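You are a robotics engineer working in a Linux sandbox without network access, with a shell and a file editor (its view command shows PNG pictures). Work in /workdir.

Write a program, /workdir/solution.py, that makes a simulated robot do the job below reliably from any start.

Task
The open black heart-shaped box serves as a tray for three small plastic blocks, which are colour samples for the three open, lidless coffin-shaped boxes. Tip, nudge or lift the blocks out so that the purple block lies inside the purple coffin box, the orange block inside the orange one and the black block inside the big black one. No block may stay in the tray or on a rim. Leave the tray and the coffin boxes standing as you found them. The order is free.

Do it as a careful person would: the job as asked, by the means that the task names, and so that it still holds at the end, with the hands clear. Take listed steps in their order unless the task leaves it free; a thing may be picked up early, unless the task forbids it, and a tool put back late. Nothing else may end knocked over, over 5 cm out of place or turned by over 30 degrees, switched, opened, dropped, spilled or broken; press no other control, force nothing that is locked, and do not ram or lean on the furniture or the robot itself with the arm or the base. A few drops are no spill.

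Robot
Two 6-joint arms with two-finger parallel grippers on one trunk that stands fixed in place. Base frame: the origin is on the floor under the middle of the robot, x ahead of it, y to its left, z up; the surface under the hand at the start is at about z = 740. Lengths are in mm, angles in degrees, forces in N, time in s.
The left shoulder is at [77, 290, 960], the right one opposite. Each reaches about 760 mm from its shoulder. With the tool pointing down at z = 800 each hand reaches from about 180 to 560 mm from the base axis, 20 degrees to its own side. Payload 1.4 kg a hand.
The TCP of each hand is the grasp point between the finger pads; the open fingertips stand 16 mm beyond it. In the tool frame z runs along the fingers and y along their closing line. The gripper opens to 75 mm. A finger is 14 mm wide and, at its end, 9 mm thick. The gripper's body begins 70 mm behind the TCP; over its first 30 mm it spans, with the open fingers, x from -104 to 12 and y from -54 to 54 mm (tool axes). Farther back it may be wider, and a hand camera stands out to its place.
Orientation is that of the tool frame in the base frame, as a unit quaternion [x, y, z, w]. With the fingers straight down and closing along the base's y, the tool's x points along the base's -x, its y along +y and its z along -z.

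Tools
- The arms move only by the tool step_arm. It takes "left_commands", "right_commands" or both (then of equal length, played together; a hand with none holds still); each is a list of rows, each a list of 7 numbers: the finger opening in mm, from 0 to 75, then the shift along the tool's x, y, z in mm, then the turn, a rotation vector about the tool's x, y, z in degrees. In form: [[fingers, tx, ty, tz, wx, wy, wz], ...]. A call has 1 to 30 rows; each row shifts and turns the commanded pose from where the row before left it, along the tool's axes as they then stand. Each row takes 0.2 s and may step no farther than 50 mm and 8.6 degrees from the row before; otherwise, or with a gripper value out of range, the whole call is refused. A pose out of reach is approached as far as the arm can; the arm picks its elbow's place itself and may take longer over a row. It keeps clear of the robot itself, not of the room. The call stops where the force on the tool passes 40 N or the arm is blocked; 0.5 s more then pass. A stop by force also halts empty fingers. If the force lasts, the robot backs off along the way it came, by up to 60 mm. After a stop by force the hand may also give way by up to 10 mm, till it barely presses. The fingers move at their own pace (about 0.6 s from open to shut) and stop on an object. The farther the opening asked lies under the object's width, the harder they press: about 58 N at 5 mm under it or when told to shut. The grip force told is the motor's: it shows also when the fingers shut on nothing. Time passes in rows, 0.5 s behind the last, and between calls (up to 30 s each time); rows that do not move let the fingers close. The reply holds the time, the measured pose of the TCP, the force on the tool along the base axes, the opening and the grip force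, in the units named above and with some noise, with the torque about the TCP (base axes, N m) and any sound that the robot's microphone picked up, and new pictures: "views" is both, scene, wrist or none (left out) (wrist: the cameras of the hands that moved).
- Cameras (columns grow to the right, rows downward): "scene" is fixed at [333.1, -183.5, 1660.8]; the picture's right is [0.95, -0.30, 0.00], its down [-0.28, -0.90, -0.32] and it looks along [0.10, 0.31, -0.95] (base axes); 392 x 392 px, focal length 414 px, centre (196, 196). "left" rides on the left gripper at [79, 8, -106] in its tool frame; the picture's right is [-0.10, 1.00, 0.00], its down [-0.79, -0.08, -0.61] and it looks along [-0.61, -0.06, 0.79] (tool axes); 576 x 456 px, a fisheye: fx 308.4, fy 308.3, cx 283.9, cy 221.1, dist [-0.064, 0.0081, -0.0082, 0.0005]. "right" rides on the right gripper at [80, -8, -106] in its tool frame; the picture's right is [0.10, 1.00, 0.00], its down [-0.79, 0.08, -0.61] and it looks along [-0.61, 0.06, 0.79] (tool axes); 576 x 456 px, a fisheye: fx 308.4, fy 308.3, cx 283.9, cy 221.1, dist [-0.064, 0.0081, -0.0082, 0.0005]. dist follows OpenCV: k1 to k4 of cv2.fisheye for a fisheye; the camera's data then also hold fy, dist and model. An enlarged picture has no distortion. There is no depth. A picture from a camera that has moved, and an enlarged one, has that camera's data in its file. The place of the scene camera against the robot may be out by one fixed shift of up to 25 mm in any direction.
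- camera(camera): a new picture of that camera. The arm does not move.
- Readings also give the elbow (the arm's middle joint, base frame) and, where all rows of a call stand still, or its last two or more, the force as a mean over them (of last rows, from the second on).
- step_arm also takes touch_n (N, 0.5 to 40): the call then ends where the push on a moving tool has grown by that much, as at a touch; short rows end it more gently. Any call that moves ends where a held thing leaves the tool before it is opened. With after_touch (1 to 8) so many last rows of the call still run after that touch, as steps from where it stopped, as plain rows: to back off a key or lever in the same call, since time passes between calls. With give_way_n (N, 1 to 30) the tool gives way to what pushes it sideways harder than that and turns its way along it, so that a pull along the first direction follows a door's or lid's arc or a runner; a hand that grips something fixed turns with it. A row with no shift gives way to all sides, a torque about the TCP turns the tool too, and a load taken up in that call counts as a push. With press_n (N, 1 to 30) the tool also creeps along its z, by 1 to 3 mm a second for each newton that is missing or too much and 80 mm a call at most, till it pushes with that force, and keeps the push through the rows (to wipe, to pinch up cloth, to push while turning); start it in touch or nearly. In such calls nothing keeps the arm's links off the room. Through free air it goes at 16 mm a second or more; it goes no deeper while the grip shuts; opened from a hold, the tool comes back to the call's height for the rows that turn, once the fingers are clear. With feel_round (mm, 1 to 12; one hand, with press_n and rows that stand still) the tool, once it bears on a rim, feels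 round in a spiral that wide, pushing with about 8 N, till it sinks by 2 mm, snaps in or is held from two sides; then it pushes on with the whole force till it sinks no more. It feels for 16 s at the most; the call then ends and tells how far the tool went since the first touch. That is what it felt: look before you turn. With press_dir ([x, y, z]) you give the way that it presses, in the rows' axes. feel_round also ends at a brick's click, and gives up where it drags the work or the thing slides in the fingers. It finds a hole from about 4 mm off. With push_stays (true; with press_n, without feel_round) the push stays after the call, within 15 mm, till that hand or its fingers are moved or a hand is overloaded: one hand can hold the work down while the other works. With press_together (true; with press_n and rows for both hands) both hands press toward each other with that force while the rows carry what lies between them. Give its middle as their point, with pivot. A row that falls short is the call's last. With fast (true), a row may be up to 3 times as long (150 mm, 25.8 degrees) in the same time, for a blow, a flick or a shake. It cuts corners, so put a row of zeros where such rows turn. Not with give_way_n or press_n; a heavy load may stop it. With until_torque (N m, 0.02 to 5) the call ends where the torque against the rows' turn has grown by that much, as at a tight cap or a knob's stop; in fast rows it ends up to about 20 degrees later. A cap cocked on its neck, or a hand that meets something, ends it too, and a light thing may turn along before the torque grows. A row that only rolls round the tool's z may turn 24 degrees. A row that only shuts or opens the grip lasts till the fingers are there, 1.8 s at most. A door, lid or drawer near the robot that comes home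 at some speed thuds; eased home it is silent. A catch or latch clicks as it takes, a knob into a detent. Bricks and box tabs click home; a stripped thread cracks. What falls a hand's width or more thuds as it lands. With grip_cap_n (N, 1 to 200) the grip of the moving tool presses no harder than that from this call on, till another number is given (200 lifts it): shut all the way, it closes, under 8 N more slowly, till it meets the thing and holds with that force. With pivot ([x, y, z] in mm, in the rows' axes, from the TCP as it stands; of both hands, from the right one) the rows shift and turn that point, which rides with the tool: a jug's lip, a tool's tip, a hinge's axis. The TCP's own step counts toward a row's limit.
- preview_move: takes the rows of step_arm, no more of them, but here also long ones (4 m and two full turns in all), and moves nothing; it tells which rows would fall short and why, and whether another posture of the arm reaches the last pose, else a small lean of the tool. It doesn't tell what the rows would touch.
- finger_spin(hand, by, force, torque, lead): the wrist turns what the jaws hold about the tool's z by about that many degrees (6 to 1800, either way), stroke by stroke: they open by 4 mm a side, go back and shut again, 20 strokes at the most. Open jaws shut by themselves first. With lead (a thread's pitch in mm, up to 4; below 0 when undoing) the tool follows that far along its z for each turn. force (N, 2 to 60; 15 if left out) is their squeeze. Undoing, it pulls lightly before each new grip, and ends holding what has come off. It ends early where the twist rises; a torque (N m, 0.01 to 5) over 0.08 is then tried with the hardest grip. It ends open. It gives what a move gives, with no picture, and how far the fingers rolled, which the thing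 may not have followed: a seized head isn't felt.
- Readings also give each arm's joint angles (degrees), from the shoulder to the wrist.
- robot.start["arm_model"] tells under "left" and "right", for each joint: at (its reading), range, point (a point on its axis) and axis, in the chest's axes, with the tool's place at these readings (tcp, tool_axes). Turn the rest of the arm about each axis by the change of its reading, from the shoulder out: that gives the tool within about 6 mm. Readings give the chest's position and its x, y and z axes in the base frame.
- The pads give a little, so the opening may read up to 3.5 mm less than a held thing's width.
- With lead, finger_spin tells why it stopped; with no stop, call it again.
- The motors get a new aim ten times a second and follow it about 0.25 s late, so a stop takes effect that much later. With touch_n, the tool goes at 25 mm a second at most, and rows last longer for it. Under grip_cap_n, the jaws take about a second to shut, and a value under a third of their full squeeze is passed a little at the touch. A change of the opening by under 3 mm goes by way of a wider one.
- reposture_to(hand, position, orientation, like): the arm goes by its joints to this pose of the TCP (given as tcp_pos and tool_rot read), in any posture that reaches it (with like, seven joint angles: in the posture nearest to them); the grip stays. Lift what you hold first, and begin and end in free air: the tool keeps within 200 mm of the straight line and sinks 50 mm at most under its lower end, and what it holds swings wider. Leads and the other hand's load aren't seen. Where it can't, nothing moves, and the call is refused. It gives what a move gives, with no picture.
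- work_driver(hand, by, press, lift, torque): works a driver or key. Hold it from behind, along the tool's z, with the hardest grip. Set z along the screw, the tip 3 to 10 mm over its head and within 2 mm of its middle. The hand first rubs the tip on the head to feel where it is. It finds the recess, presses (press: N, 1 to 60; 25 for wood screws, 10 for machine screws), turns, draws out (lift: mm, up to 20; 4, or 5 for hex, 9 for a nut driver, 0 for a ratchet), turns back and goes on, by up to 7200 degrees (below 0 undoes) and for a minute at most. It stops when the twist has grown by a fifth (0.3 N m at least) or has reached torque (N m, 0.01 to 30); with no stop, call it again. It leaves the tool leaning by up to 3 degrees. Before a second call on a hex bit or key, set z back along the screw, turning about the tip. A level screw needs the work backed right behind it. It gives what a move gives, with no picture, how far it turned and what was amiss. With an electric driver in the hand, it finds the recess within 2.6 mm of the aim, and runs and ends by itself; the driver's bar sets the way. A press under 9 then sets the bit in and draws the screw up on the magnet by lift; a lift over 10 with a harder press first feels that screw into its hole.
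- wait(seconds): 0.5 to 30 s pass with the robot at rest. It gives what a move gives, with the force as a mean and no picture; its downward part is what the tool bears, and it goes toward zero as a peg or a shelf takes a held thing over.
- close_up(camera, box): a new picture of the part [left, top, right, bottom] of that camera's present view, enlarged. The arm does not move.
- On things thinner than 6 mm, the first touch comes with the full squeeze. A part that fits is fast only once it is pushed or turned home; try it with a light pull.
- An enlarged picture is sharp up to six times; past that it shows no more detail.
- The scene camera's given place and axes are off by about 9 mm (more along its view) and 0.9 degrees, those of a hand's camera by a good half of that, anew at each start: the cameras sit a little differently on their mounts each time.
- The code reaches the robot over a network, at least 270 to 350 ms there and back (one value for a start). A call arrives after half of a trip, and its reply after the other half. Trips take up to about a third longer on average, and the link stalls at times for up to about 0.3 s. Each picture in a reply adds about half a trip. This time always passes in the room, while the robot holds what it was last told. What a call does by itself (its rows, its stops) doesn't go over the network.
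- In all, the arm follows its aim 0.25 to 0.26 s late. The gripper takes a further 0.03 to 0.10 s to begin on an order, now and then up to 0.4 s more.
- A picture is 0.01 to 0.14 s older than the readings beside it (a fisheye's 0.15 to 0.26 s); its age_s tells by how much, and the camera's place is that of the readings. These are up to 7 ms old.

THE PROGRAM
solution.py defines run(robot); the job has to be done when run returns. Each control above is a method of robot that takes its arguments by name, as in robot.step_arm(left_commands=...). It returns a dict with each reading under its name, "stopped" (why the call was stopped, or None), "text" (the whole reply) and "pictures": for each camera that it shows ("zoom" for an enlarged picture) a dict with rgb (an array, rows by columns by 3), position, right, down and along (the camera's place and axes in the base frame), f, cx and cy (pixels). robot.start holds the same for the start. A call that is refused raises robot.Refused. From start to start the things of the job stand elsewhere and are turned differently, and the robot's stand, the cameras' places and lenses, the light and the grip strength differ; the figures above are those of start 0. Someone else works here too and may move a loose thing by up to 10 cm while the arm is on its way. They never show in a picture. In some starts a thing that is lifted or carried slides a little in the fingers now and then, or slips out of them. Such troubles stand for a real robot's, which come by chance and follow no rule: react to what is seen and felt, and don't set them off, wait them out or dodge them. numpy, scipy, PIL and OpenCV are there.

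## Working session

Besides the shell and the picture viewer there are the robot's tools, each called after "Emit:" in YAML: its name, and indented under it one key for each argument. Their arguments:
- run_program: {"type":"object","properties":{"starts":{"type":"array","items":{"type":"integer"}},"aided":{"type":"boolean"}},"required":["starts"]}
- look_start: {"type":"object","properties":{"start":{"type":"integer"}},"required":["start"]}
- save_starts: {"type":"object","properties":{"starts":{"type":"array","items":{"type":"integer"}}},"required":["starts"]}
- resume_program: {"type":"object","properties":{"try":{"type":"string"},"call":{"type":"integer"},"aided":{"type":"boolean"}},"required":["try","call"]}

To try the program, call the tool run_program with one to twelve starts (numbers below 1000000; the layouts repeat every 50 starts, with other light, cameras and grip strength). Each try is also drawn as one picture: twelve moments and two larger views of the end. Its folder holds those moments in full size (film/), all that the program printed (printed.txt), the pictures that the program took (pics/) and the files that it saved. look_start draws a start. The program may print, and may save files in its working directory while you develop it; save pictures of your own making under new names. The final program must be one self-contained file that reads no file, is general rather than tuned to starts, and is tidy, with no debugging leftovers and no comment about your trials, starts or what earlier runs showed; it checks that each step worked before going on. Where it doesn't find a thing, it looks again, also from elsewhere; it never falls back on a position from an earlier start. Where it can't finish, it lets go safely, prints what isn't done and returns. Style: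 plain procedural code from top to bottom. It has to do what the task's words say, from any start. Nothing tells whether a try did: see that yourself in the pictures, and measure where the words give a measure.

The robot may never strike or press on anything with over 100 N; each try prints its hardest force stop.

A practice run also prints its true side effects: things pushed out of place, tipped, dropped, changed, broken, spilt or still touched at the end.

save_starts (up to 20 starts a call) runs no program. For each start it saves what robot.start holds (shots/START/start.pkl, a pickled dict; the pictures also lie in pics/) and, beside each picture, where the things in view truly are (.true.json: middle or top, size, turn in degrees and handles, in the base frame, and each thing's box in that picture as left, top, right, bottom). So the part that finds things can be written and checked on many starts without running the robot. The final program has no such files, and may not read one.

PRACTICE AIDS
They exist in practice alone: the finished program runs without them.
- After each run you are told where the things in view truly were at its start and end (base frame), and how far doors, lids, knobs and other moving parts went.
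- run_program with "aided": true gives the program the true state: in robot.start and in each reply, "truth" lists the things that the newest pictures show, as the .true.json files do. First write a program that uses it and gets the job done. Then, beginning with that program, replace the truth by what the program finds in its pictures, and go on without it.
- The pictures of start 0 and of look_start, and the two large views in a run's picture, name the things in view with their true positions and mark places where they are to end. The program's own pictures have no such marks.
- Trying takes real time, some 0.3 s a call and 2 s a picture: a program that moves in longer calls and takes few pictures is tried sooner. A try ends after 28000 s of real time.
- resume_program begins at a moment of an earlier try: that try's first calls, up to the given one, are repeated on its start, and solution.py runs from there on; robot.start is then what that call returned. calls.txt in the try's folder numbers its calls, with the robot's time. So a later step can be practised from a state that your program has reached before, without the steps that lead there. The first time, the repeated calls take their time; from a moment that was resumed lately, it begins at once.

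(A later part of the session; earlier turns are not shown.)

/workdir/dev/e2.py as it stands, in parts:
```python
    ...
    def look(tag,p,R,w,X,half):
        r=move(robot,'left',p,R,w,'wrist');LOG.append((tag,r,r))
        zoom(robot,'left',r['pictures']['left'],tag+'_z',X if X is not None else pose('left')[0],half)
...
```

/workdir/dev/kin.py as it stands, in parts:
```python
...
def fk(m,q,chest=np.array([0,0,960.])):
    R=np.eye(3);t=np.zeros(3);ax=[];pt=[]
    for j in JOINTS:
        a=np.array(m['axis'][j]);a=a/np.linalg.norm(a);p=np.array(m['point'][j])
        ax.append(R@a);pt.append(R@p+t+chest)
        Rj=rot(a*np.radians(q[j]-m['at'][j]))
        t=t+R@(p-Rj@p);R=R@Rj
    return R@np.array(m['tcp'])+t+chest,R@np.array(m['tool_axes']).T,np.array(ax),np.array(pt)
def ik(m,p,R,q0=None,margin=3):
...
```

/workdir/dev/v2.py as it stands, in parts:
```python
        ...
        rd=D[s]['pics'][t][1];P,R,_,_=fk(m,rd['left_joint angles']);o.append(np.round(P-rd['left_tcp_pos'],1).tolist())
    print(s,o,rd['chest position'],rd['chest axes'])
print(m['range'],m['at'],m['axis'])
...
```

```bash
mkdir -p /workdir/dev/src; cd /workdir/dev/src; cat > a_head.py <<'E'
"""Lifts the three blocks out of the heart-shaped tray, each into the coffin box of its colour.

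The scene camera maps the boxes and blocks. Before each grasp and each release the hand's
camera is fitted to the edges of the mapped boxes, which tells where the fingers truly are.
Lengths are in mm; angles are in radians unless a name or a note says degrees.
"""
from itertools import product

import cv2
import numpy as np
from scipy import ndimage
from scipy.spatial.transform import Rotation

TABLE = 740.0
FLOOR = TABLE + 3.0                     # inside a box
WALL = 2.9
CARRY = TABLE + 62.0                    # the hand's lowest point while it travels
CLUTTER = TABLE + 38.0                  # wrist and camera stay above this
WORKPLACE = np.array([500.0, 0.0])
COLOURS = ("purple", "orange", "black")
SIDES = {"left": 1, "right": -1}

# Each box: its colour, height and outer outline (anticlockwise).
BOXES = {
    "tray": ("black", 42.0, np.array([
        (20.9, -59.2), (28.6, -49.2), (36.2, -39.4), (43.5, -29.5), (50.3, -19.3), (56.3, -8.9),
        (60.8, 1.9), (62.8, 13.1), (61.7, 24.4), (57.3, 35.3), (49.7, 44.8), (39.6, 51.9),
        (28.1, 56.5), (16.0, 58.1), (4.2, 56.2), (-6.1, 50.6), (-13.0, 41.5), (-22.5, 49.0),
        (-34.4, 51.0), (-46.0, 48.0), (-55.4, 40.5), (-61.1, 30.2), (-62.4, 18.4), (-60.0, 6.5),
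        (-55.1, -4.8), (-48.5, -15.4), (-40.6, -25.0), (-31.9, -33.6), (-22.5, -41.4),
        (-12.5, -47.9), (-1.8, -53.0), (9.4, -56.6)])),
    "purple": ("purple", 30.7, np.array([
        (-7.1, -56.7), (26.5, -52.7), (26.3, 28.1), (10.5, 56.2), (-18.9, 52.8), (-27.2, 21.1)])),
    "orange": ("orange", 30.4, np.array([
        (-19.3, -53.6), (14.3, -54.8), (26.9, 23.5), (16.2, 53.8), (-13.3, 54.9), (-26.4, 25.7)])),
    "black": ("black", 38.0, np.array([
        (-35.9, -61.1), (10.2, -63.8), (37.9, 28.3), (23.0, 59.8), (-13.5, 63.7), (-36.3, 36.0)])),
}
# Length, width and height of a block lying flat, on its side and on its end.
BLOCK_SIZES = ((25.6, 12.7, 10.0), (25.6, 9.7, 13.0), (12.7, 9.7, 26.0))
# Sections of a finger in the tool frame: z, x of its back edge, thickness.
FINGER = np.array([(16, -6, 4), (0, -20, 9), (-20, -38, 17), (-40, -62, 28), (-55, -100, 38),
                   (-70, -104, 40)], float)
JOINTS = [0, 1, 3, 4, 5, 6]
# About how far friction keeps each moving joint behind its aim.
JOINT_LAG = np.radians([0.15, 0.8, 0.5, 0.35, 0.25, 0.3])
GRIP_FORCE = 25
BOX_SEEN = 0.6                          # share of a box's edges that a picture has to confirm
BLOCK_SEEN = 0.6


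# ---------------------------------------------------------------- geometry

def rot(vector):
    return Rotation.from_rotvec(vector).as_matrix()


def rotvec(matrix):
    return Rotation.from_matrix(matrix).as_rotvec()


def rot2(angle):
    return np.array([[np.cos(angle), -np.sin(angle)], [np.sin(angle), np.cos(angle)]])


def norm(v):
    return np.linalg.norm(v, axis=-1)


def unit(v):
    return v / np.maximum(norm(v), 1e-9)[..., None]


def ramp(x, zero, one):
    return np.clip((x - zero) / (one - zero), 0, 1)


def tool_axes(angles):
    """Tool frames for (heading, lean of the tips that way, sideways lean), in degrees."""
    leaning = Rotation.from_euler("ZYX", np.multiply(angles, [1, -1, 1]), degrees=True)
    return leaning.as_matrix() @ np.diag([-1.0, 1.0, -1.0])


def sample(image, uv, border=0):
    """The image's values at the pixels uv, of any shape."""
    flat = np.asarray(uv, np.float32).reshape(-1, 2)
    grid = np.pad(flat, ((0, 2048 - len(flat) % 2048), (0, 0))).reshape(-1, 2048, 2)
    values = cv2.remap(image, grid, None, cv2.INTER_LINEAR, borderValue=border)
    return values.reshape(-1, *image.shape[2:])[:len(flat)].reshape(uv.shape[:-1] + image.shape[2:])


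def make_box(name, pose):
    colour, height, outline = BOXES[name]
    return dict(name=name, colour=colour, outline=outline, base=TABLE, height=height,
                pose=np.array(pose, float), hollow=True)


def make_block(colour, size, base, pose, holder):
    outline = np.array([(-1, -1), (1, -1), (1, 1), (-1, 1)]) * size[:2] / 2
    return dict(colour=colour, size=size, outline=outline, base=base, height=size[2],
                pose=np.array(pose, float), hollow=False, holder=holder)


def to_local(thing, points):
    return (points[..., :2] - thing["pose"][:2]) @ rot2(thing["pose"][2])


def to_world(thing, points):
    xy = points[..., :2] @ rot2(thing["pose"][2]).T + thing["pose"][:2]
    return np.concatenate([xy, points[..., 2:] + thing["base"]], -1)


def corners(thing, height):
    return to_world(thing, np.insert(thing["outline"], 2, height, axis=1))


DISTANCE_MAPS = {}


def outside(thing, points):
    """How far the points lie outside the thing's outline, seen from above; negative inside."""
    key = thing["outline"].tobytes()
    if key not in DISTANCE_MAPS:
        mask = np.zeros((1281, 1281), np.uint8)
        cv2.fillPoly(mask, [np.int32((thing["outline"] * 4 + 640) * 16)], 1, shift=4)
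        DISTANCE_MAPS[key] = (cv2.distanceTransform(1 - mask, cv2.DIST_L2, 0)
                              - cv2.distanceTransform(mask, cv2.DIST_L2, 0)) / 4
    return sample(DISTANCE_MAPS[key], to_local(thing, points) * 4 + 640, 100)


E
cat > b_view.py <<'E'
# ---------------------------------------------------------------- pictures

def make_view(picture):
    """A picture with its camera; "free" marks the pixels that show the room."""
    rgb = picture["rgb"].astype(np.float32)
    view = dict(rgb=rgb, eye=np.array(picture["position"], float),
                axes=np.array([picture["right"], picture["down"], picture["along"]], float),
                focal=np.array([picture["f"], picture.get("fy", picture["f"])]),
                centre=np.array([picture["cx"], picture["cy"]]) - 0.5, dist=picture.get("dist"),
                free=np.ones(rgb.shape[:2], np.float32), maps={})
    if view["dist"] is not None:
        pixels = np.dstack(np.indices(rgb.shape[:2])[::-1])
        view["free"] *= norm(pixels - view["centre"]) < 0.99 * view["focal"][0]
    return view


def moved_view(view, turn, shift):
    """The same picture with its camera turned about the origin and then shifted."""
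    return dict(view, eye=turn @ view["eye"] + shift, axes=view["axes"] @ turn.T)


def project(view, points):
    ray = (points - view["eye"]) @ view["axes"].T
    if view["dist"] is None:
        return ray[..., :2] / np.maximum(ray[..., 2:], 1e-3) * view["focal"] + view["centre"]
    angle = np.minimum(np.arctan2(norm(ray[..., :2]), ray[..., 2]), 1.3)
    bent = angle * np.polyval([*view["dist"][::-1], 1], angle ** 2)
    return unit(ray[..., :2]) * bent[..., None] * view["focal"] + view["centre"]


def level_grid(centre, offsets, z):
    """A square of points at height z; columns run along x and rows along y."""
    x, y = np.meshgrid(centre[0] + offsets, centre[1] + offsets)
    return np.dstack([x, y, np.full(x.shape, z)])


def mask_hand(view, position, axes, width):
    """Takes the gripper's body and fingers out of the view's free pixels."""
    parts = [list(product((-104, 14), np.linspace(-70, 70, 7), (-66, -104)))]
    for sign, k in product((-1, 1), range(len(FINGER) - 1)):
        parts.append([(x, sign * (width / 2 + y), z) for z, back, thick in FINGER[k:k + 2]
                      for x in (back, 7) for y in (0, thick)])
    mask = np.zeros(view["free"].shape, np.uint8)
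    for part in parts:
        uv = project(view, np.array(part, float) @ axes.T + position)
        cv2.fillConvexPoly(mask, cv2.convexHull(np.int32(np.clip(uv, -5000, 5000))), 1)
    size = 2 * int(view["focal"][0] * 0.02) + 1
    mask = cv2.dilate(mask, cv2.getStructuringElement(cv2.MORPH_ELLIPSE, (size, size)))
    view["free"] = view["free"] * (1 - mask)


def likeness(view, colour):
    """How much each pixel looks like that colour, from 0 to 1."""
    if not view["maps"]:
        rgb = cv2.GaussianBlur(view["rgb"], (0, 0), 0.7)
        grey = rgb.min(2)
        white = rgb[grey >= np.percentile(grey, 92)].mean(0) + 1
        r, g, b = np.moveaxis(rgb * (white.mean() / white) + 4, 2, 0)
        view["maps"].update(
            orange=(ramp((r - b) / r, 0.3, 0.55) * ramp(g / r, 0.85, 0.7)
                    * ramp((g - b) / r, -0.02, 0.1) * ramp(r, 25, 50)),
            purple=(ramp((b - g) / b, 0.15, 0.35) * ramp(r / b, 1.1, 0.9)
                    * ramp((r - g) / b, -0.1, 0.03) * ramp(b, 12, 25)),
            black=ramp(np.max([r, g, b], 0) / max(white.mean(), 120), 0.7, 0.15))
    return view["maps"][colour].astype(np.float32)


# ---------------------------------------------------------------- finding boxes

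def silhouettes(view, name, centre, radius, yaws):
    """Rough poses at which the box would match a patch of its colour, best first."""
    colour, height, _ = BOXES[name]
    eye, mid, step = view["eye"], TABLE + height / 2, 2.5
    like = likeness(view, colour) * view["free"]
    tiles = int(np.ceil(radius / (0.14 * norm(eye - [*centre, mid]))))
    half = radius / tiles
    found = []
    for offset in product((2 * np.arange(tiles) - tiles + 1) * half, repeat=2):
        spot = centre + offset
        slant = norm(spot - eye[:2]) / max(eye[2] - mid, 1)
        if slant > 4 or eye[2] - mid < height or norm(offset) > radius + half:
            continue
        k, m = int((85 + 30 * slant) / step), int(half / step) + 1
        uv = project(view, level_grid(spot, np.arange(-k - m, k + m + 1) * step, mid))
        plan, seen = sample(like, uv), sample(view["free"], uv)
        if plan[k - 10:10 - k, k - 10:10 - k].max() < 0.5:
            continue
        for yaw in yaws:
            mask = np.zeros((2 * k + 1, 2 * k + 1), np.uint8)
            for level in np.linspace(0, height, 5):
                ring = corners(make_box(name, [*spot, yaw]), level) - eye
                xy = eye[:2] + ring[:, :2] * (mid - eye[2]) / ring[:, 2:]
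                cv2.fillPoly(mask, [np.int32(((xy - spot) / step + k) * 16)], 1, shift=4)
            depth, gap = (cv2.distanceTransform(a, cv2.DIST_L2, 3) * step for a in (mask, 1 - mask))
            means, covers = [], []
            for weights in (mask * np.where(depth < 9, 1, 0.3), (gap > step) & (gap < 9 + step)):
                weights = np.float32(weights / weights.sum())
                covers.append(cv2.matchTemplate(seen, weights, cv2.TM_CCORR))
                means.append(cv2.matchTemplate(plan, weights, cv2.TM_CCORR)
                             / np.maximum(covers[-1], 0.05))
            score = (means[0] - means[1]) * ramp(np.minimum(*covers), 0.2, 0.55)
            i, j = np.unravel_index(score.argmax(), score.shape)
            found.append((score[i, j], np.array([*(spot + np.array([j - m, i - m]) * step), yaw])))
    poses = []
    for score, pose in sorted(found, key=lambda item: -item[0]):
        if score > 0.2 and all(norm(pose[:2] - other[:2]) > 25 or np.cos(pose[2] - other[2]) < 0.8
                               for other in poses):
            poses.append(pose)
    return poses


def hidden(points, eye, boxes):
    """Whether a wall of one of the boxes stands between each point and the eye."""
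    rays = points[:, None] + unit(eye - points)[:, None] * np.arange(4, 140, 1.6)[:, None]
    blocked = np.zeros(len(points), bool)
    for box in boxes:
        gap = outside(box, rays)
        below_rim = rays[..., 2] < TABLE + box["height"] - 0.7
        blocked |= (below_rim & (gap < -0.5) & (gap > 0.4 - WALL)).any(1)
    return blocked


def box_edges(box, eye):
    """Points on the edges that face the eye.

    Rows hold the point, the edge's direction, the way into the material, and the kind of edge:
    1 against the background, 0 a crease, -1 the inner rim.
    """
    outline, height = box["outline"], box["height"]
    sides = np.roll(outline, -1, 0) - outline
    along = unit(sides)
    out = along[:, ::-1] * [1, -1]
    facing = ((to_local(box, eye) - outline) * out).sum(1) > 0
    rows = []
    for i, length in enumerate(norm(sides)):
        count = max(1, round(length / 5))
        for share in (np.arange(count) + 0.5) / count:
            p = outline[i] + along[i] * (1.5 + share * (length - 3))
            rows.append([*p, height, *along[i], 0, *-out[i], 0, not facing[i]])
            rows.append([*(p - out[i] * WALL), height, *along[i], 0, *out[i], 0, -1])
            if facing[i]:
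                rows.append([*p, 0, *along[i], 0, *-out[i], 0, 1])
        bend, flank = -along[i] @ out[i - 1], facing[i] != facing[i - 1]
        if bend > 0 and (flank or (facing[i] and bend > 0.35)):
            rows += [[*outline[i], z, 0, 0, 1, *-unit(out[i] + out[i - 1]), 0, flank]
                     for z in np.arange(2.5, height - 2, 5)]
    return np.array(rows, float)


def fingertips(width):
    """The fingertips in the tool frame, as a thing whose edges can be fitted."""
    rows = []
    for sign in (-1, 1):
        a, b, c, d, e = (np.array([x, sign * (width / 2 + y), z]) for x, y, z in (
            (6, 0, 16), (6, 2.7, 16), (6, 8.4, -14), (-6.7, 0, 16), (-31.2, 0.6, -14)))
        for start, end, count, inward in ((a, b, 4, (0, 0, -1)), (b, c, 16, (0, -sign, 0)),
                                          (a, d, 6, (0, sign, 0)), (d, e, 12, (0, sign, 0))):
            rows += [[*point, *unit(end - start), *inward, 1]
                     for point in np.linspace(start, end, count + 2)[1:-1]]
    return dict(edges=np.array(rows), pose=np.zeros(3), base=0, colour="black")


def find_edges(view, thing, boxes, reach):
    """For each visible edge point of the thing, the picture's strongest edges within reach."""
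    rows = thing["edges"] if "edges" in thing else box_edges(thing, view["eye"])
    points = to_world(thing, rows[:, :3])
    uv = project(view, points)
    along, inward = (project(view, to_world(thing, rows[:, :3] + rows[:, k:k + 3])) - uv
                     for k in (3, 6))
    scale = max(float(np.median(norm(along))), 0.05)
    along = unit(along)
    across = along[:, ::-1] * [1, -1]
    depth = (across * inward).sum(1)
    across *= -np.sign(depth)[:, None]
    distinct = (rows[:, 9] >= 0) | (np.abs(depth) * WALL > 3)
    shown = (sample(view["free"], uv) > 0.9) & ~hidden(points, view["eye"], boxes)
    use = distinct & shown
    kind, points, uv, along, across = (a[use] for a in (rows[:, 9], points, uv, along, across))

    span = int(min(reach * scale, 60)) + 6
    steps = np.arange(-span, span + 1.0)
    strip = np.linspace(-1, 1, 5) * max(1.5, scale * (1 if "edges" in thing else 2))
    pixels = (uv[:, None, None] + across[:, None, None] * steps[:, None, None]
              + along[:, None, None] * strip[:, None])
    profile = ndimage.gaussian_filter1d(sample(view["rgb"], pixels).mean(2), 0.8, axis=1)
    like = sample(likeness(view, thing["colour"]), pixels).mean(2)
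    jump = norm(profile[:, 2:] - profile[:, :-2])
    before, here, after = jump[:, 1:-3], jump[:, 2:-2], jump[:, 3:-1]
    contrast = (here / (profile[:, 3:-3].mean(2) + 25)) ** 2
    fades = ramp(like[:, 1:-5] - like[:, 5:-1], 0, 0.4) * (kind == 1)[:, None]
    merit = contrast / (contrast + 0.01) * (here >= before) * (here > after) * (0.6 + 0.4 * fades)
    curve = np.minimum(before - 2 * here + after, -1e-6)
    offset = steps[3:-3] + np.clip(0.5 * (before - after) / curve, -1, 1)
    best = np.argsort(-merit, axis=1)[:, :6]
    slope = [((project(view, points + 0.1 * e) - uv) * across).sum(1) / 0.1 for e in np.eye(3)]
    return dict(points=points, kind=kind, slope=np.stack(slope, 1), seen=shown[distinct].mean(),
                offset=np.take_along_axis(offset, best, 1), merit=np.take_along_axis(merit, best, 1),
                scale=np.full(len(uv), scale), noise=np.full(len(uv), max(0.8, 0.45 * scale)))


def support(view, thing, boxes):
    """The share of the thing's edges that the picture confirms; less if few are in view."""
    marks = find_edges(view, thing, boxes, 1.5)
    if len(marks["points"]) < 12:
        return 0.0
    hits = marks["merit"] * np.exp(-0.5 * (marks["offset"] / (1.3 * marks["noise"][:, None])) ** 2)
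    share = hits.max(1).sum() / np.where(marks["kind"] == 1, 1, 0.45).sum()
    return float(share * ramp(marks["seen"], 0.1, 0.4))


def fit(view, things, boxes, pivot, sway, play, reach, tries):
    """Brings the things' edges onto the picture's by moving both them and the camera.

    sway is the camera's likely error (degrees about pivot, mm sideways, mm up) and play that of
    each thing (mm, degrees). The things' poses are changed in place. Returns the camera's
    correction as the turn and shift of moved_view.
    """
    size = 6 + 3 * len(things)
    spread = np.r_[[np.radians(sway[0])] * 3, sway[1], sway[1], sway[2],
                   [play[0], play[0], np.radians(play[1])] * len(things)]
    state, turn, shift = np.zeros(size), np.eye(3), np.zeros(3)
    poses = [thing["pose"] for thing in things]
    rng = np.random.default_rng(0)
    for span, count in ((reach, tries), (reach / 2.5, tries // 3), (1.5, 1)):
        marks = [find_edges(moved_view(view, turn, shift), thing, boxes, span) for thing in things]
        parts = []
        for k, (thing, mark) in enumerate(zip(things, marks)):
            points, slope = mark["points"], mark["slope"]
            part = np.zeros((len(points), size))
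            part[:, :3] = -np.cross(points - pivot - state[3:6], slope)
            part[:, 3:6] = -slope
            part[:, 6 + 3 * k:8 + 3 * k] = slope[:, :2]
            part[:, 8 + 3 * k] = np.cross(points - [*thing["pose"][:2], 0], slope)[:, 2]
            parts.append(part * spread)
        jac = np.vstack(parts)
        if len(jac) < 10:
            break
        offset, merit, scale, noise = (np.concatenate([mark[key] for mark in marks])
                                       for key in ("offset", "merit", "scale", "noise"))
        squares = (jac[:, :, None] * jac[:, None, :]).reshape(len(jac), -1)
        in_mm = jac / scale[:, None]
        scatter = np.linalg.inv(np.eye(size) + in_mm.T @ in_mm / len(jac) / (span / 4) ** 2)
        guesses = rng.multivariate_normal(np.zeros(size), scatter, count)
        guesses[0] = 0
        for blur in np.geomspace(max(span / 3.5, 0.5), 0.4, 7):
            width = np.maximum(blur * scale, noise)
            misses = (offset - (guesses @ jac.T)[..., None]) / width[:, None]
            pull = merit * np.exp(-0.5 * misses ** 2)
            weight = pull.max(2) / width ** 2
            wanted = (weight * offset[np.arange(len(jac)), pull.argmax(2)]) @ jac - state / spread
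            normal = (weight @ squares).reshape(-1, size, size) + np.eye(size)
            guesses = np.linalg.solve(normal, wanted[..., None])[..., 0]
        misses = (offset - (guesses @ jac.T)[..., None]) / (1.3 * noise[:, None])
        worth = (merit * np.exp(-0.5 * misses ** 2)).max(2).sum(1)
        state += spread * guesses[np.argmax(worth - 0.5 * norm(guesses + state / spread) ** 2)]
        turn = rot(state[:3])
        shift = pivot - turn @ pivot + state[3:6]
        for k, thing in enumerate(things):
            thing["pose"] = poses[k] + state[6 + 3 * k:9 + 3 * k]
    return turn, shift


def match_box(view, name, spot, others, sway):
    """The best fit of the box near that spot: its support, the box and the camera's correction."""
    best = (0.0, None, None)
    for pose in silhouettes(view, name, spot, 20, np.radians(np.arange(0, 360, 10)))[:6]:
        box = make_box(name, pose)
        pivot = np.array([*pose[:2], TABLE])
        correction = fit(view, [box], [box, *others], pivot, sway, (8, 8), 14, 60)
        score = support(moved_view(view, *correction), box, [box, *others])
        if score > best[0]:
            best = (score, box, correction)
    return best


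# ---------------------------------------------------------------- finding blocks

def in_sight(view, points, boxes):
    """1 where the camera sees the level grid of points past the boxes' walls and the hand."""
    eye, z = view["eye"], points[0, 0, 2]
    seen = sample(view["free"], project(view, points)) > 0.9
    for box in boxes:
        rim = TABLE + box["height"]
        if z < rim and norm(box["pose"][:2] - points.mean((0, 1))[:2]) < 170:
            low = outside(box, points)
            high = outside(box, points + (eye - points) * (rim - z) / (eye[2] - z))
            seen &= (np.minimum(low, high) > 1) | (np.maximum(low, high) < -WALL - 1)
    return np.float32(seen)


def face_score(plan, seen, cells, on_dark):
    """How well an even, coloured rectangle with four sharp sides fits at each cell of a plan view.

    plan holds log red, green and blue and the colour's likeness. On dark ground the rectangle
    has to be the lighter.
    """
    shade, score = plan[..., :3], 1
    for axis in (0, 1):
        window = (int(cells[0] - 5) | 1, 1) if axis == 0 else (1, int(cells[1] - 5) | 1)
        both = np.roll(seen, 1, axis) * np.roll(seen, -1, axis)
        share = cv2.blur(both, window)
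        rise = (np.roll(shade, -1, axis) - np.roll(shade, 1, axis)) * both[..., None]
        rise = cv2.blur(rise, window) / (share[..., None] + 0.05)
        level = rise.mean(2) if on_dark else (rise ** 2).mean(2)
        for sign in (1, -1):
            jump = np.maximum(sign * level, 0) ** 2 if on_dark else level
            side = share * jump / (jump + 0.09 ** 2) + (1 - share) * 0.15
            score = score * np.roll(np.maximum(side, 0), sign * round(cells[1 - axis] / 2), axis)
    face, grey = (int(cells[0] - 7) | 1, int(cells[1] - 7) | 1), shade.mean(2)
    share = cv2.blur(seen, face)
    mean, square, like = (cv2.blur(a * seen, face) / np.maximum(share, 1e-3)
                          for a in (grey, grey ** 2, plan[..., 3]))
    return (score ** 0.25 * ramp(share, 0.2, 0.7) * ramp(like, 0.2, 0.6)
            * ramp(square - mean ** 2, 0.2 ** 2, 0.05 ** 2))


def match_block(view, colour, boxes, centre, radius, base, holder=None):
    """The likeliest block that stands at height base near centre, with its "score"."""
    like = likeness(view, colour)
    if colour == "black":
        like = ramp(like, 0, 0.25) * (1 - likeness(view, "orange")) * (1 - likeness(view, "purple"))
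    layers = np.dstack([np.log(cv2.GaussianBlur(view["rgb"], (0, 0), 0.6) + 14), like])
    on_dark = holder is not None and holder["colour"] == "black"
    step = 0.6
    n = int((radius + 16) / step)
    best = dict(score=0.0)
    for size in BLOCK_SIZES:
        top = level_grid(centre, np.arange(-n, n + 1) * step, base + size[2])
        foot = top - [0, 0, size[2] - 2]
        plan, seen = sample(layers, project(view, top)), in_sight(view, top, boxes)
        bare = in_sight(view, foot, boxes) * ramp(sample(like, project(view, foot)), 0.4, 0.1)
        room = (1 - 0.6 * bare) * (norm(top[..., :2] - centre) < radius)
        if holder is not None:
            room *= outside(holder, top) < 1.5 - WALL - size[1] / 2
        if (plan[..., 3] * seen * room).sum() * step ** 2 < 20:
            continue
        for yaw in np.arange(0.0, 180, 6):
            turned = cv2.getRotationMatrix2D((n, n), yaw, 1)
            maps = [cv2.warpAffine(a, turned, seen.shape) for a in (plan, seen, room)]
            score = face_score(*maps[:2], np.divide(size, step), on_dark) * maps[2]
            score *= 1 if size[2] < size[0] else 0.85
            i, j = np.unravel_index(score.argmax(), score.shape)
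            if score[i, j] > best["score"]:
                xy = centre + rot2(np.radians(yaw)) @ [j - n, i - n] * step
                best = make_block(colour, size, base, [*xy, np.radians(yaw)], holder and holder["name"])
                best["score"] = float(score[i, j])
    return best


def changed_spots(view, earlier, centre, radius):
    """Places on the table where something of a block's size differs between two scene views."""
    points = level_grid(centre, np.arange(-radius, radius, 2.0), TABLE + 8)
    uv = project(view, points)
    now, then = (np.log(sample(cv2.GaussianBlur(v["rgb"], (0, 0), 1), uv) + 20) for v in (view, earlier))
    change = norm(now - then - np.median(now - then, (0, 1)))
    labels, count = ndimage.label(change > 0.35)
    spots = [(change[labels == k].sum(), points[labels == k].mean(0)[:2]) for k in range(1, count + 1)
             if 60 < 4 * (labels == k).sum() < 1500]
    return [spot for _, spot in sorted(spots, key=lambda item: -item[0])]


E
cat > c_plan.py <<'E'
# ---------------------------------------------------------------- planning

def forward(model, joints):
    """Tool positions, tool axes and Jacobians for rows of joint angles."""
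    turn, shift = np.tile(model["chest_axes"], (len(joints), 1, 1)), model["chest"]
    axes, points = [], []
    for k, j in enumerate(JOINTS):
        axis, point = unit(np.array(model["axis"][j])), np.array(model["point"][j])
        axes.append(turn @ axis)
        points.append(turn @ point + shift)
        turn = turn @ rot(np.outer(joints[:, k] - np.radians(model["at"][j]), axis))
        shift = points[-1] - turn @ point
    position = turn @ model["tcp"] + shift
    axes, points = np.stack(axes, 2), np.stack(points, 2)
    jac = np.concatenate([np.cross(axes, position[..., None] - points, axis=1), axes], 1)
    return position, turn @ np.transpose(model["tool_axes"]), jac


def inverse(model, positions, axes, seed, margin):
    """Joint angles for rows of tool poses, what is left of each pose's error, and the Jacobians."""
    low, high = np.radians(np.array(model["range"])[JOINTS].T + [[margin], [-margin]])
    low[2] = max(low[2], np.radians(3 * margin))        # keeps the elbow bent
    joints = np.tile(seed, (len(positions), 1))
    weights = np.array([1, 1, 1, 100, 100, 100])
    for _ in range(30):
        position, frame, jac = forward(model, joints)
        miss = np.hstack([positions - position, rotvec(axes @ frame.transpose(0, 2, 1))])
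        slope = (jac * weights[:, None]).transpose(0, 2, 1)
        pull = (slope @ (miss * weights)[..., None])[..., 0]
        loose = ~((joints <= low) & (pull < 0) | (joints >= high) & (pull > 0))
        slope = slope * loose[..., None]
        normal = slope @ slope.transpose(0, 2, 1) + 50 * np.eye(6)
        step = np.linalg.solve(normal, (pull * loose)[..., None])[..., 0]
        step /= np.maximum(np.abs(step).max(1, keepdims=True) / 0.3, 1)
        joints = np.clip(joints + step, low, high)
    return joints, miss, jac


def reachable(hand, positions, axes):
    """Which of the poses (in the map's frame) the arm reaches with room to spare."""
    seed = np.radians(hand["model"]["at"])[JOINTS]
    _, miss, _ = inverse(hand["model"], positions - hand["shift"], hand["turn"].T @ axes, seed, 7)
    return (norm(miss[:, :3]) < 1) & (norm(miss[:, 3:]) < 0.01)


def finger_points(width):
    """Points on both fingers, in the tool frame."""
    points = []
    for z in (16, 12, 8, 4, 0, -5, -10, -15, -20, -27, -34, -42, -55, -70):
        back, thick = (np.interp(-z, -FINGER[:, 0], FINGER[:, k]) for k in (1, 2))
        points += [(x, width / 2 + max(thick, 6), z) for x in np.linspace(back, 7, 4)]
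        points += [(x, width / 2, z) for x in (back, 7)]
    return np.vstack([points, np.multiply(points, [1, -1, 1])])


def wrist_points():
    """Points round the gripper's body and its camera, in the tool frame."""
    return np.array([*product((-104, -46, 12), (-54, 0, 54), (-70, -100)),
                     *product((72, 102), (-24, 24), (-98, -132))], float)


def raised(position, axes, width):
    """That tool position, raised till the whole hand is at the carrying height."""
    lowest = (np.vstack([finger_points(width), wrist_points()]) @ axes[2]).min()
    return np.array([*position[:2], max(position[2], CARRY - lowest)])


def side_room(thing, points, holder):
    """Sideways distance of points from a thing's walls; they are to stay within the holder."""
    gap = outside(thing, points)
    return -gap - WALL if thing.get("name", "") == holder else gap


def cheapest(hand, costs, positions, axes, widths):
    """The cheapest of the candidate poses that the arm reaches, also from straight above."""
    order = np.argsort(costs)[:np.isfinite(costs).sum()]
    for start in range(0, len(order), 500):
        batch = order[start:start + 500]
        for k in batch[reachable(hand, positions[batch], axes[batch])]:
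            above = raised(positions[k], axes[k], widths[k])
            if reachable(hand, above[None], axes[k][None])[0]:
                return dict(position=positions[k], axes=axes[k], width=float(widths[k]), above=above)
    return None


def plan_grasp(hand, block, things, now):
    """The grasp of the block with the most room round the fingers, or None."""
    angles = np.array(list(product(np.degrees(block["pose"][2]) + np.arange(0, 360, 90),
                                   np.arange(-10, 50, 5), (0, -8, 8))))
    spans = np.repeat([block["size"][1], block["size"][0]] * 2, len(angles) // 4)
    frames = tool_axes(angles)
    middle = np.array([*block["pose"][:2], block["base"] + 15])
    useful = reachable(hand, np.tile(middle, (len(frames), 1)), frames)
    found = []
    for (yaw, pitch, roll), span, axes in zip(angles[useful], spans[useful], frames[useful]):
        length = sum(block["size"][:2]) - span
        for spare in (8, 12, 16, 20):
            shifts = np.array(list(product(np.linspace(-1, 1, 5) * length / 3.5, (0, -2, 2))))
            fingers, wrist = finger_points(span + spare) @ axes.T, wrist_points() @ axes.T
            xy = middle[:2] - (axes @ [1, 0, 11])[:2] + shifts @ rot2(np.radians(yaw)).T
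            z = block["base"] + max(1, block["height"] - 12) - fingers[:, 2].min()
            positions = np.insert(xy, 2, z, axis=1)
            points = positions[:, None] + np.vstack([fingers, wrist])
            room = np.minimum(spare / 2 - np.abs(shifts[:, 1]), z + wrist[:, 2].min() - CLUTTER + 7)
            for thing in things:
                beside = side_room(thing, points, block["holder"])
                over = points[..., 2] - thing["base"] - thing["height"]
                gap = np.where(np.minimum(beside, over) > 0, np.hypot(beside, over), np.maximum(beside, over))
                room = np.minimum(room, gap.min(1))
            costs = (-np.minimum(room, 7) + 0.05 * abs(pitch - 15) + 0.2 * abs(roll) + 0.02 * spare
                     + 0.05 * span + 0.3 * np.abs(shifts).sum(1) + 0.6 * norm(rotvec(axes @ now[1].T)))
            found += [(cost if gap > -2 else np.inf, position, axes, span + spare)
                      for cost, gap, position in zip(costs, room, positions)]
    return cheapest(hand, *map(np.array, zip(*found))) if found else None


def block_in_hand(block, grasp):
    """The block's corners in the tool frame, once it is held by that grasp."""
    points = np.vstack([corners(block, 0), corners(block, block["height"])])
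    points = (points - grasp["position"]) @ grasp["axes"]
    return points - [0, points[:, 1].mean(), 0]


def plan_release(hand, held, box, things, now):
    """The pose from which the held block falls least far and most surely into the box, or None."""
    width = np.ptp(held[:, 1]) + 9
    local = np.vstack([held, finger_points(width)[::2], wrist_points()])
    spots = level_grid(box["pose"], np.arange(-48, 49, 6.0), 0).reshape(-1, 3)
    spots = spots[outside(box, spots) < -WALL - 14]
    way = box["pose"][:2] - hand["model"]["point"][0][:2]
    heading = np.degrees(np.arctan2(way[1], way[0]))
    angles = np.array(list(product(heading + np.arange(-60, 61, 15), np.arange(10, 75, 5), (0, -15, 15))))
    frames = tool_axes(angles)
    nearest = spots[np.argmax(-spots[:, :2] @ way)] + [0, 0, CARRY]
    useful = reachable(hand, np.tile(nearest, (len(frames), 1)), frames)
    near = [thing for thing in things if norm(thing["pose"][:2] - box["pose"][:2]) < 260]
    found = []
    for (_, pitch, roll), axes in zip(angles[useful], frames[useful]):
        shape = local @ axes.T
        positions = spots - [*shape[:8, :2].mean(0), 0]
        points = positions[:, None] + shape
        level = np.full(points.shape[:2], FLOOR + 4)
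        level[:, -len(wrist_points()):] = CLUTTER
        for thing in near:
            beside = np.maximum(side_room(thing, points, box["name"]), 0)
            over = thing["base"] + thing["height"] + np.sqrt(np.maximum(6 ** 2 - beside ** 2, 0))
            level = np.where(beside < 6, np.maximum(level, over), level)
        positions[:, 2] = (level - shape[:, 2]).max(1)
        fall = positions[:, 2] + shape[:8, 2].min() - FLOOR
        room = side_room(box, points[:, :8], box["name"]).min(1)
        costs = (0.12 * fall - 0.5 * np.minimum(room, 14) + 0.04 * pitch + 0.08 * abs(roll)
                 + 0.01 * norm(positions[:, :2] - now[0][:2]) + 1.5 * norm(rotvec(axes @ now[1].T)))
        found += [(cost, position, axes, width)
                  for cost, position in zip(costs[room > 4], positions[room > 4])]
    return cheapest(hand, *map(np.array, zip(*found))) if found else None


E
cat > d_move.py <<'E'
# ---------------------------------------------------------------- moving

def call(world, control, **arguments):
    """Calls the robot and keeps its newest readings."""
    reply = getattr(world["robot"], control)(**arguments)
    world["readings"].update(reply)
    return reply


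def read_pose(world, hand):
    readings, side = world["readings"], hand["side"]
    return (np.array(readings[side + "_tcp_pos"]),
            Rotation.from_quat(readings[side + "_tool_rot"]).as_matrix())


def true_pose(world, hand):
    """Where the tool is in the map, by the readings and the last look."""
    position, axes = read_pose(world, hand)
    return position + hand["shift"], hand["turn"] @ axes


def opening(world, hand):
    return world["readings"][hand["side"] + "_gripper_width"]


def holds_block(world, hand):
    return hand["fingers"] == 0 and 4 < opening(world, hand) < 31


def set_fingers(world, hand, width):
    hand["fingers"] = float(width)
    rows = [[hand["fingers"], 0, 0, 0, 0, 0, 0]] * 6
    call(world, "step_arm", grip_cap_n=GRIP_FORCE, **{hand["side"] + "_commands": rows})


def steer(world, hand, position, axes, pace):
    """Moves straight toward a pose of the readings, leading each joint by its friction lag.

    Returns whether the move ran to its end.
    """
    start, frame = read_pose(world, hand)
    turn = rotvec(axes @ frame.T)
    count = int(max(norm(position - start) / pace, np.degrees(norm(turn)) * 5 / pace)) + 1
    shares = np.linspace(0, 1, count + 1)[:, None]
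    positions, frames = start + shares * (position - start), rot(shares * turn) @ frame
    seed = np.radians(world["readings"][hand["side"] + "_joint angles"])[JOINTS]
    joints, miss, jac = inverse(hand["model"], positions, frames, seed, 2.5)
    aim, aim_axes = hand["aim"]
    lag = np.linalg.lstsq(jac[0], np.r_[aim - start, rotvec(aim_axes @ frame.T)], rcond=None)[0]
    rows = []
    for k in range(1, count + 1):
        step = joints[k] - joints[k - 1]
        lead = np.sign(step) * np.clip(np.sign(step) * lag, 0.8 * JOINT_LAG, 3 * JOINT_LAG)
        lag = np.where(np.abs(step) > np.radians(0.05), lead, lag)
        ahead = jac[k] @ lag - miss[k]
        shift = positions[k] + ahead[:3] - aim
        twist = rotvec(aim_axes.T @ rot(ahead[3:]) @ frames[k])
        parts = int(max(norm(shift) / 40, np.degrees(norm(twist)) / 8)) + 1
        for _ in range(parts):
            rows.append([hand["fingers"], *(shift @ aim_axes / parts).tolist(),
                         *np.degrees(twist / parts).tolist()])
            aim, aim_axes = aim + shift / parts, aim_axes @ rot(twist / parts)
    hand["aim"] = (aim, aim_axes)
    for first in range(0, len(rows), 30):
        reply = call(world, "step_arm", **{hand["side"] + "_commands": rows[first:first + 30]})
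        if reply["stopped"]:
            hand["aim"] = read_pose(world, hand)
            return False
    return True


def move(world, hand, position, axes, within=4.0, pace=25.0):
    """Brings the tool to a pose in the map; returns whether it got there."""
    position, axes = position - hand["shift"], hand["turn"].T @ axes
    for _ in range(5):
        if not steer(world, hand, position, axes, pace):
            return False
        error = norm(read_pose(world, hand)[0] - position)
        if error < within:
            break
    return error < within + 3


def rise(world, hand):
    """Lifts the hand straight up to the carrying height."""
    position, axes = true_pose(world, hand)
    above = raised(position, axes, opening(world, hand))
    return above[2] - position[2] < 8 or move(world, hand, above, axes, pace=12)


def travel(world, hand, position, axes):
    pace = 16 if holds_block(world, hand) else 25
    return rise(world, hand) and move(world, hand, position, axes, pace=pace)


def park(world, hand):
    """Takes the hand up and aside, out of the scene camera's and the other hand's way."""
    if hand["parked"]:
        return
    sign = SIDES[hand["side"]]
    position, axes = np.array([320.0, sign * 330, 1010]), tool_axes([sign * 5, 15, 0])
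    rise(world, hand)
    here, frame = read_pose(world, hand)
    if here[2] < TABLE + 180:
        steer(world, hand, np.array([*(0.7 * here[:2] + 0.3 * position[:2]), TABLE + 200]), frame, 25)
    try:
        call(world, "reposture_to", hand=hand["side"], position=position.tolist(),
             orientation=Rotation.from_matrix(axes).as_quat().tolist())
        hand["aim"] = (position, axes)
    except world["robot"].Refused:
        steer(world, hand, position, axes, 25)
    hand["parked"] = True


E
```

```text
(no output)
```

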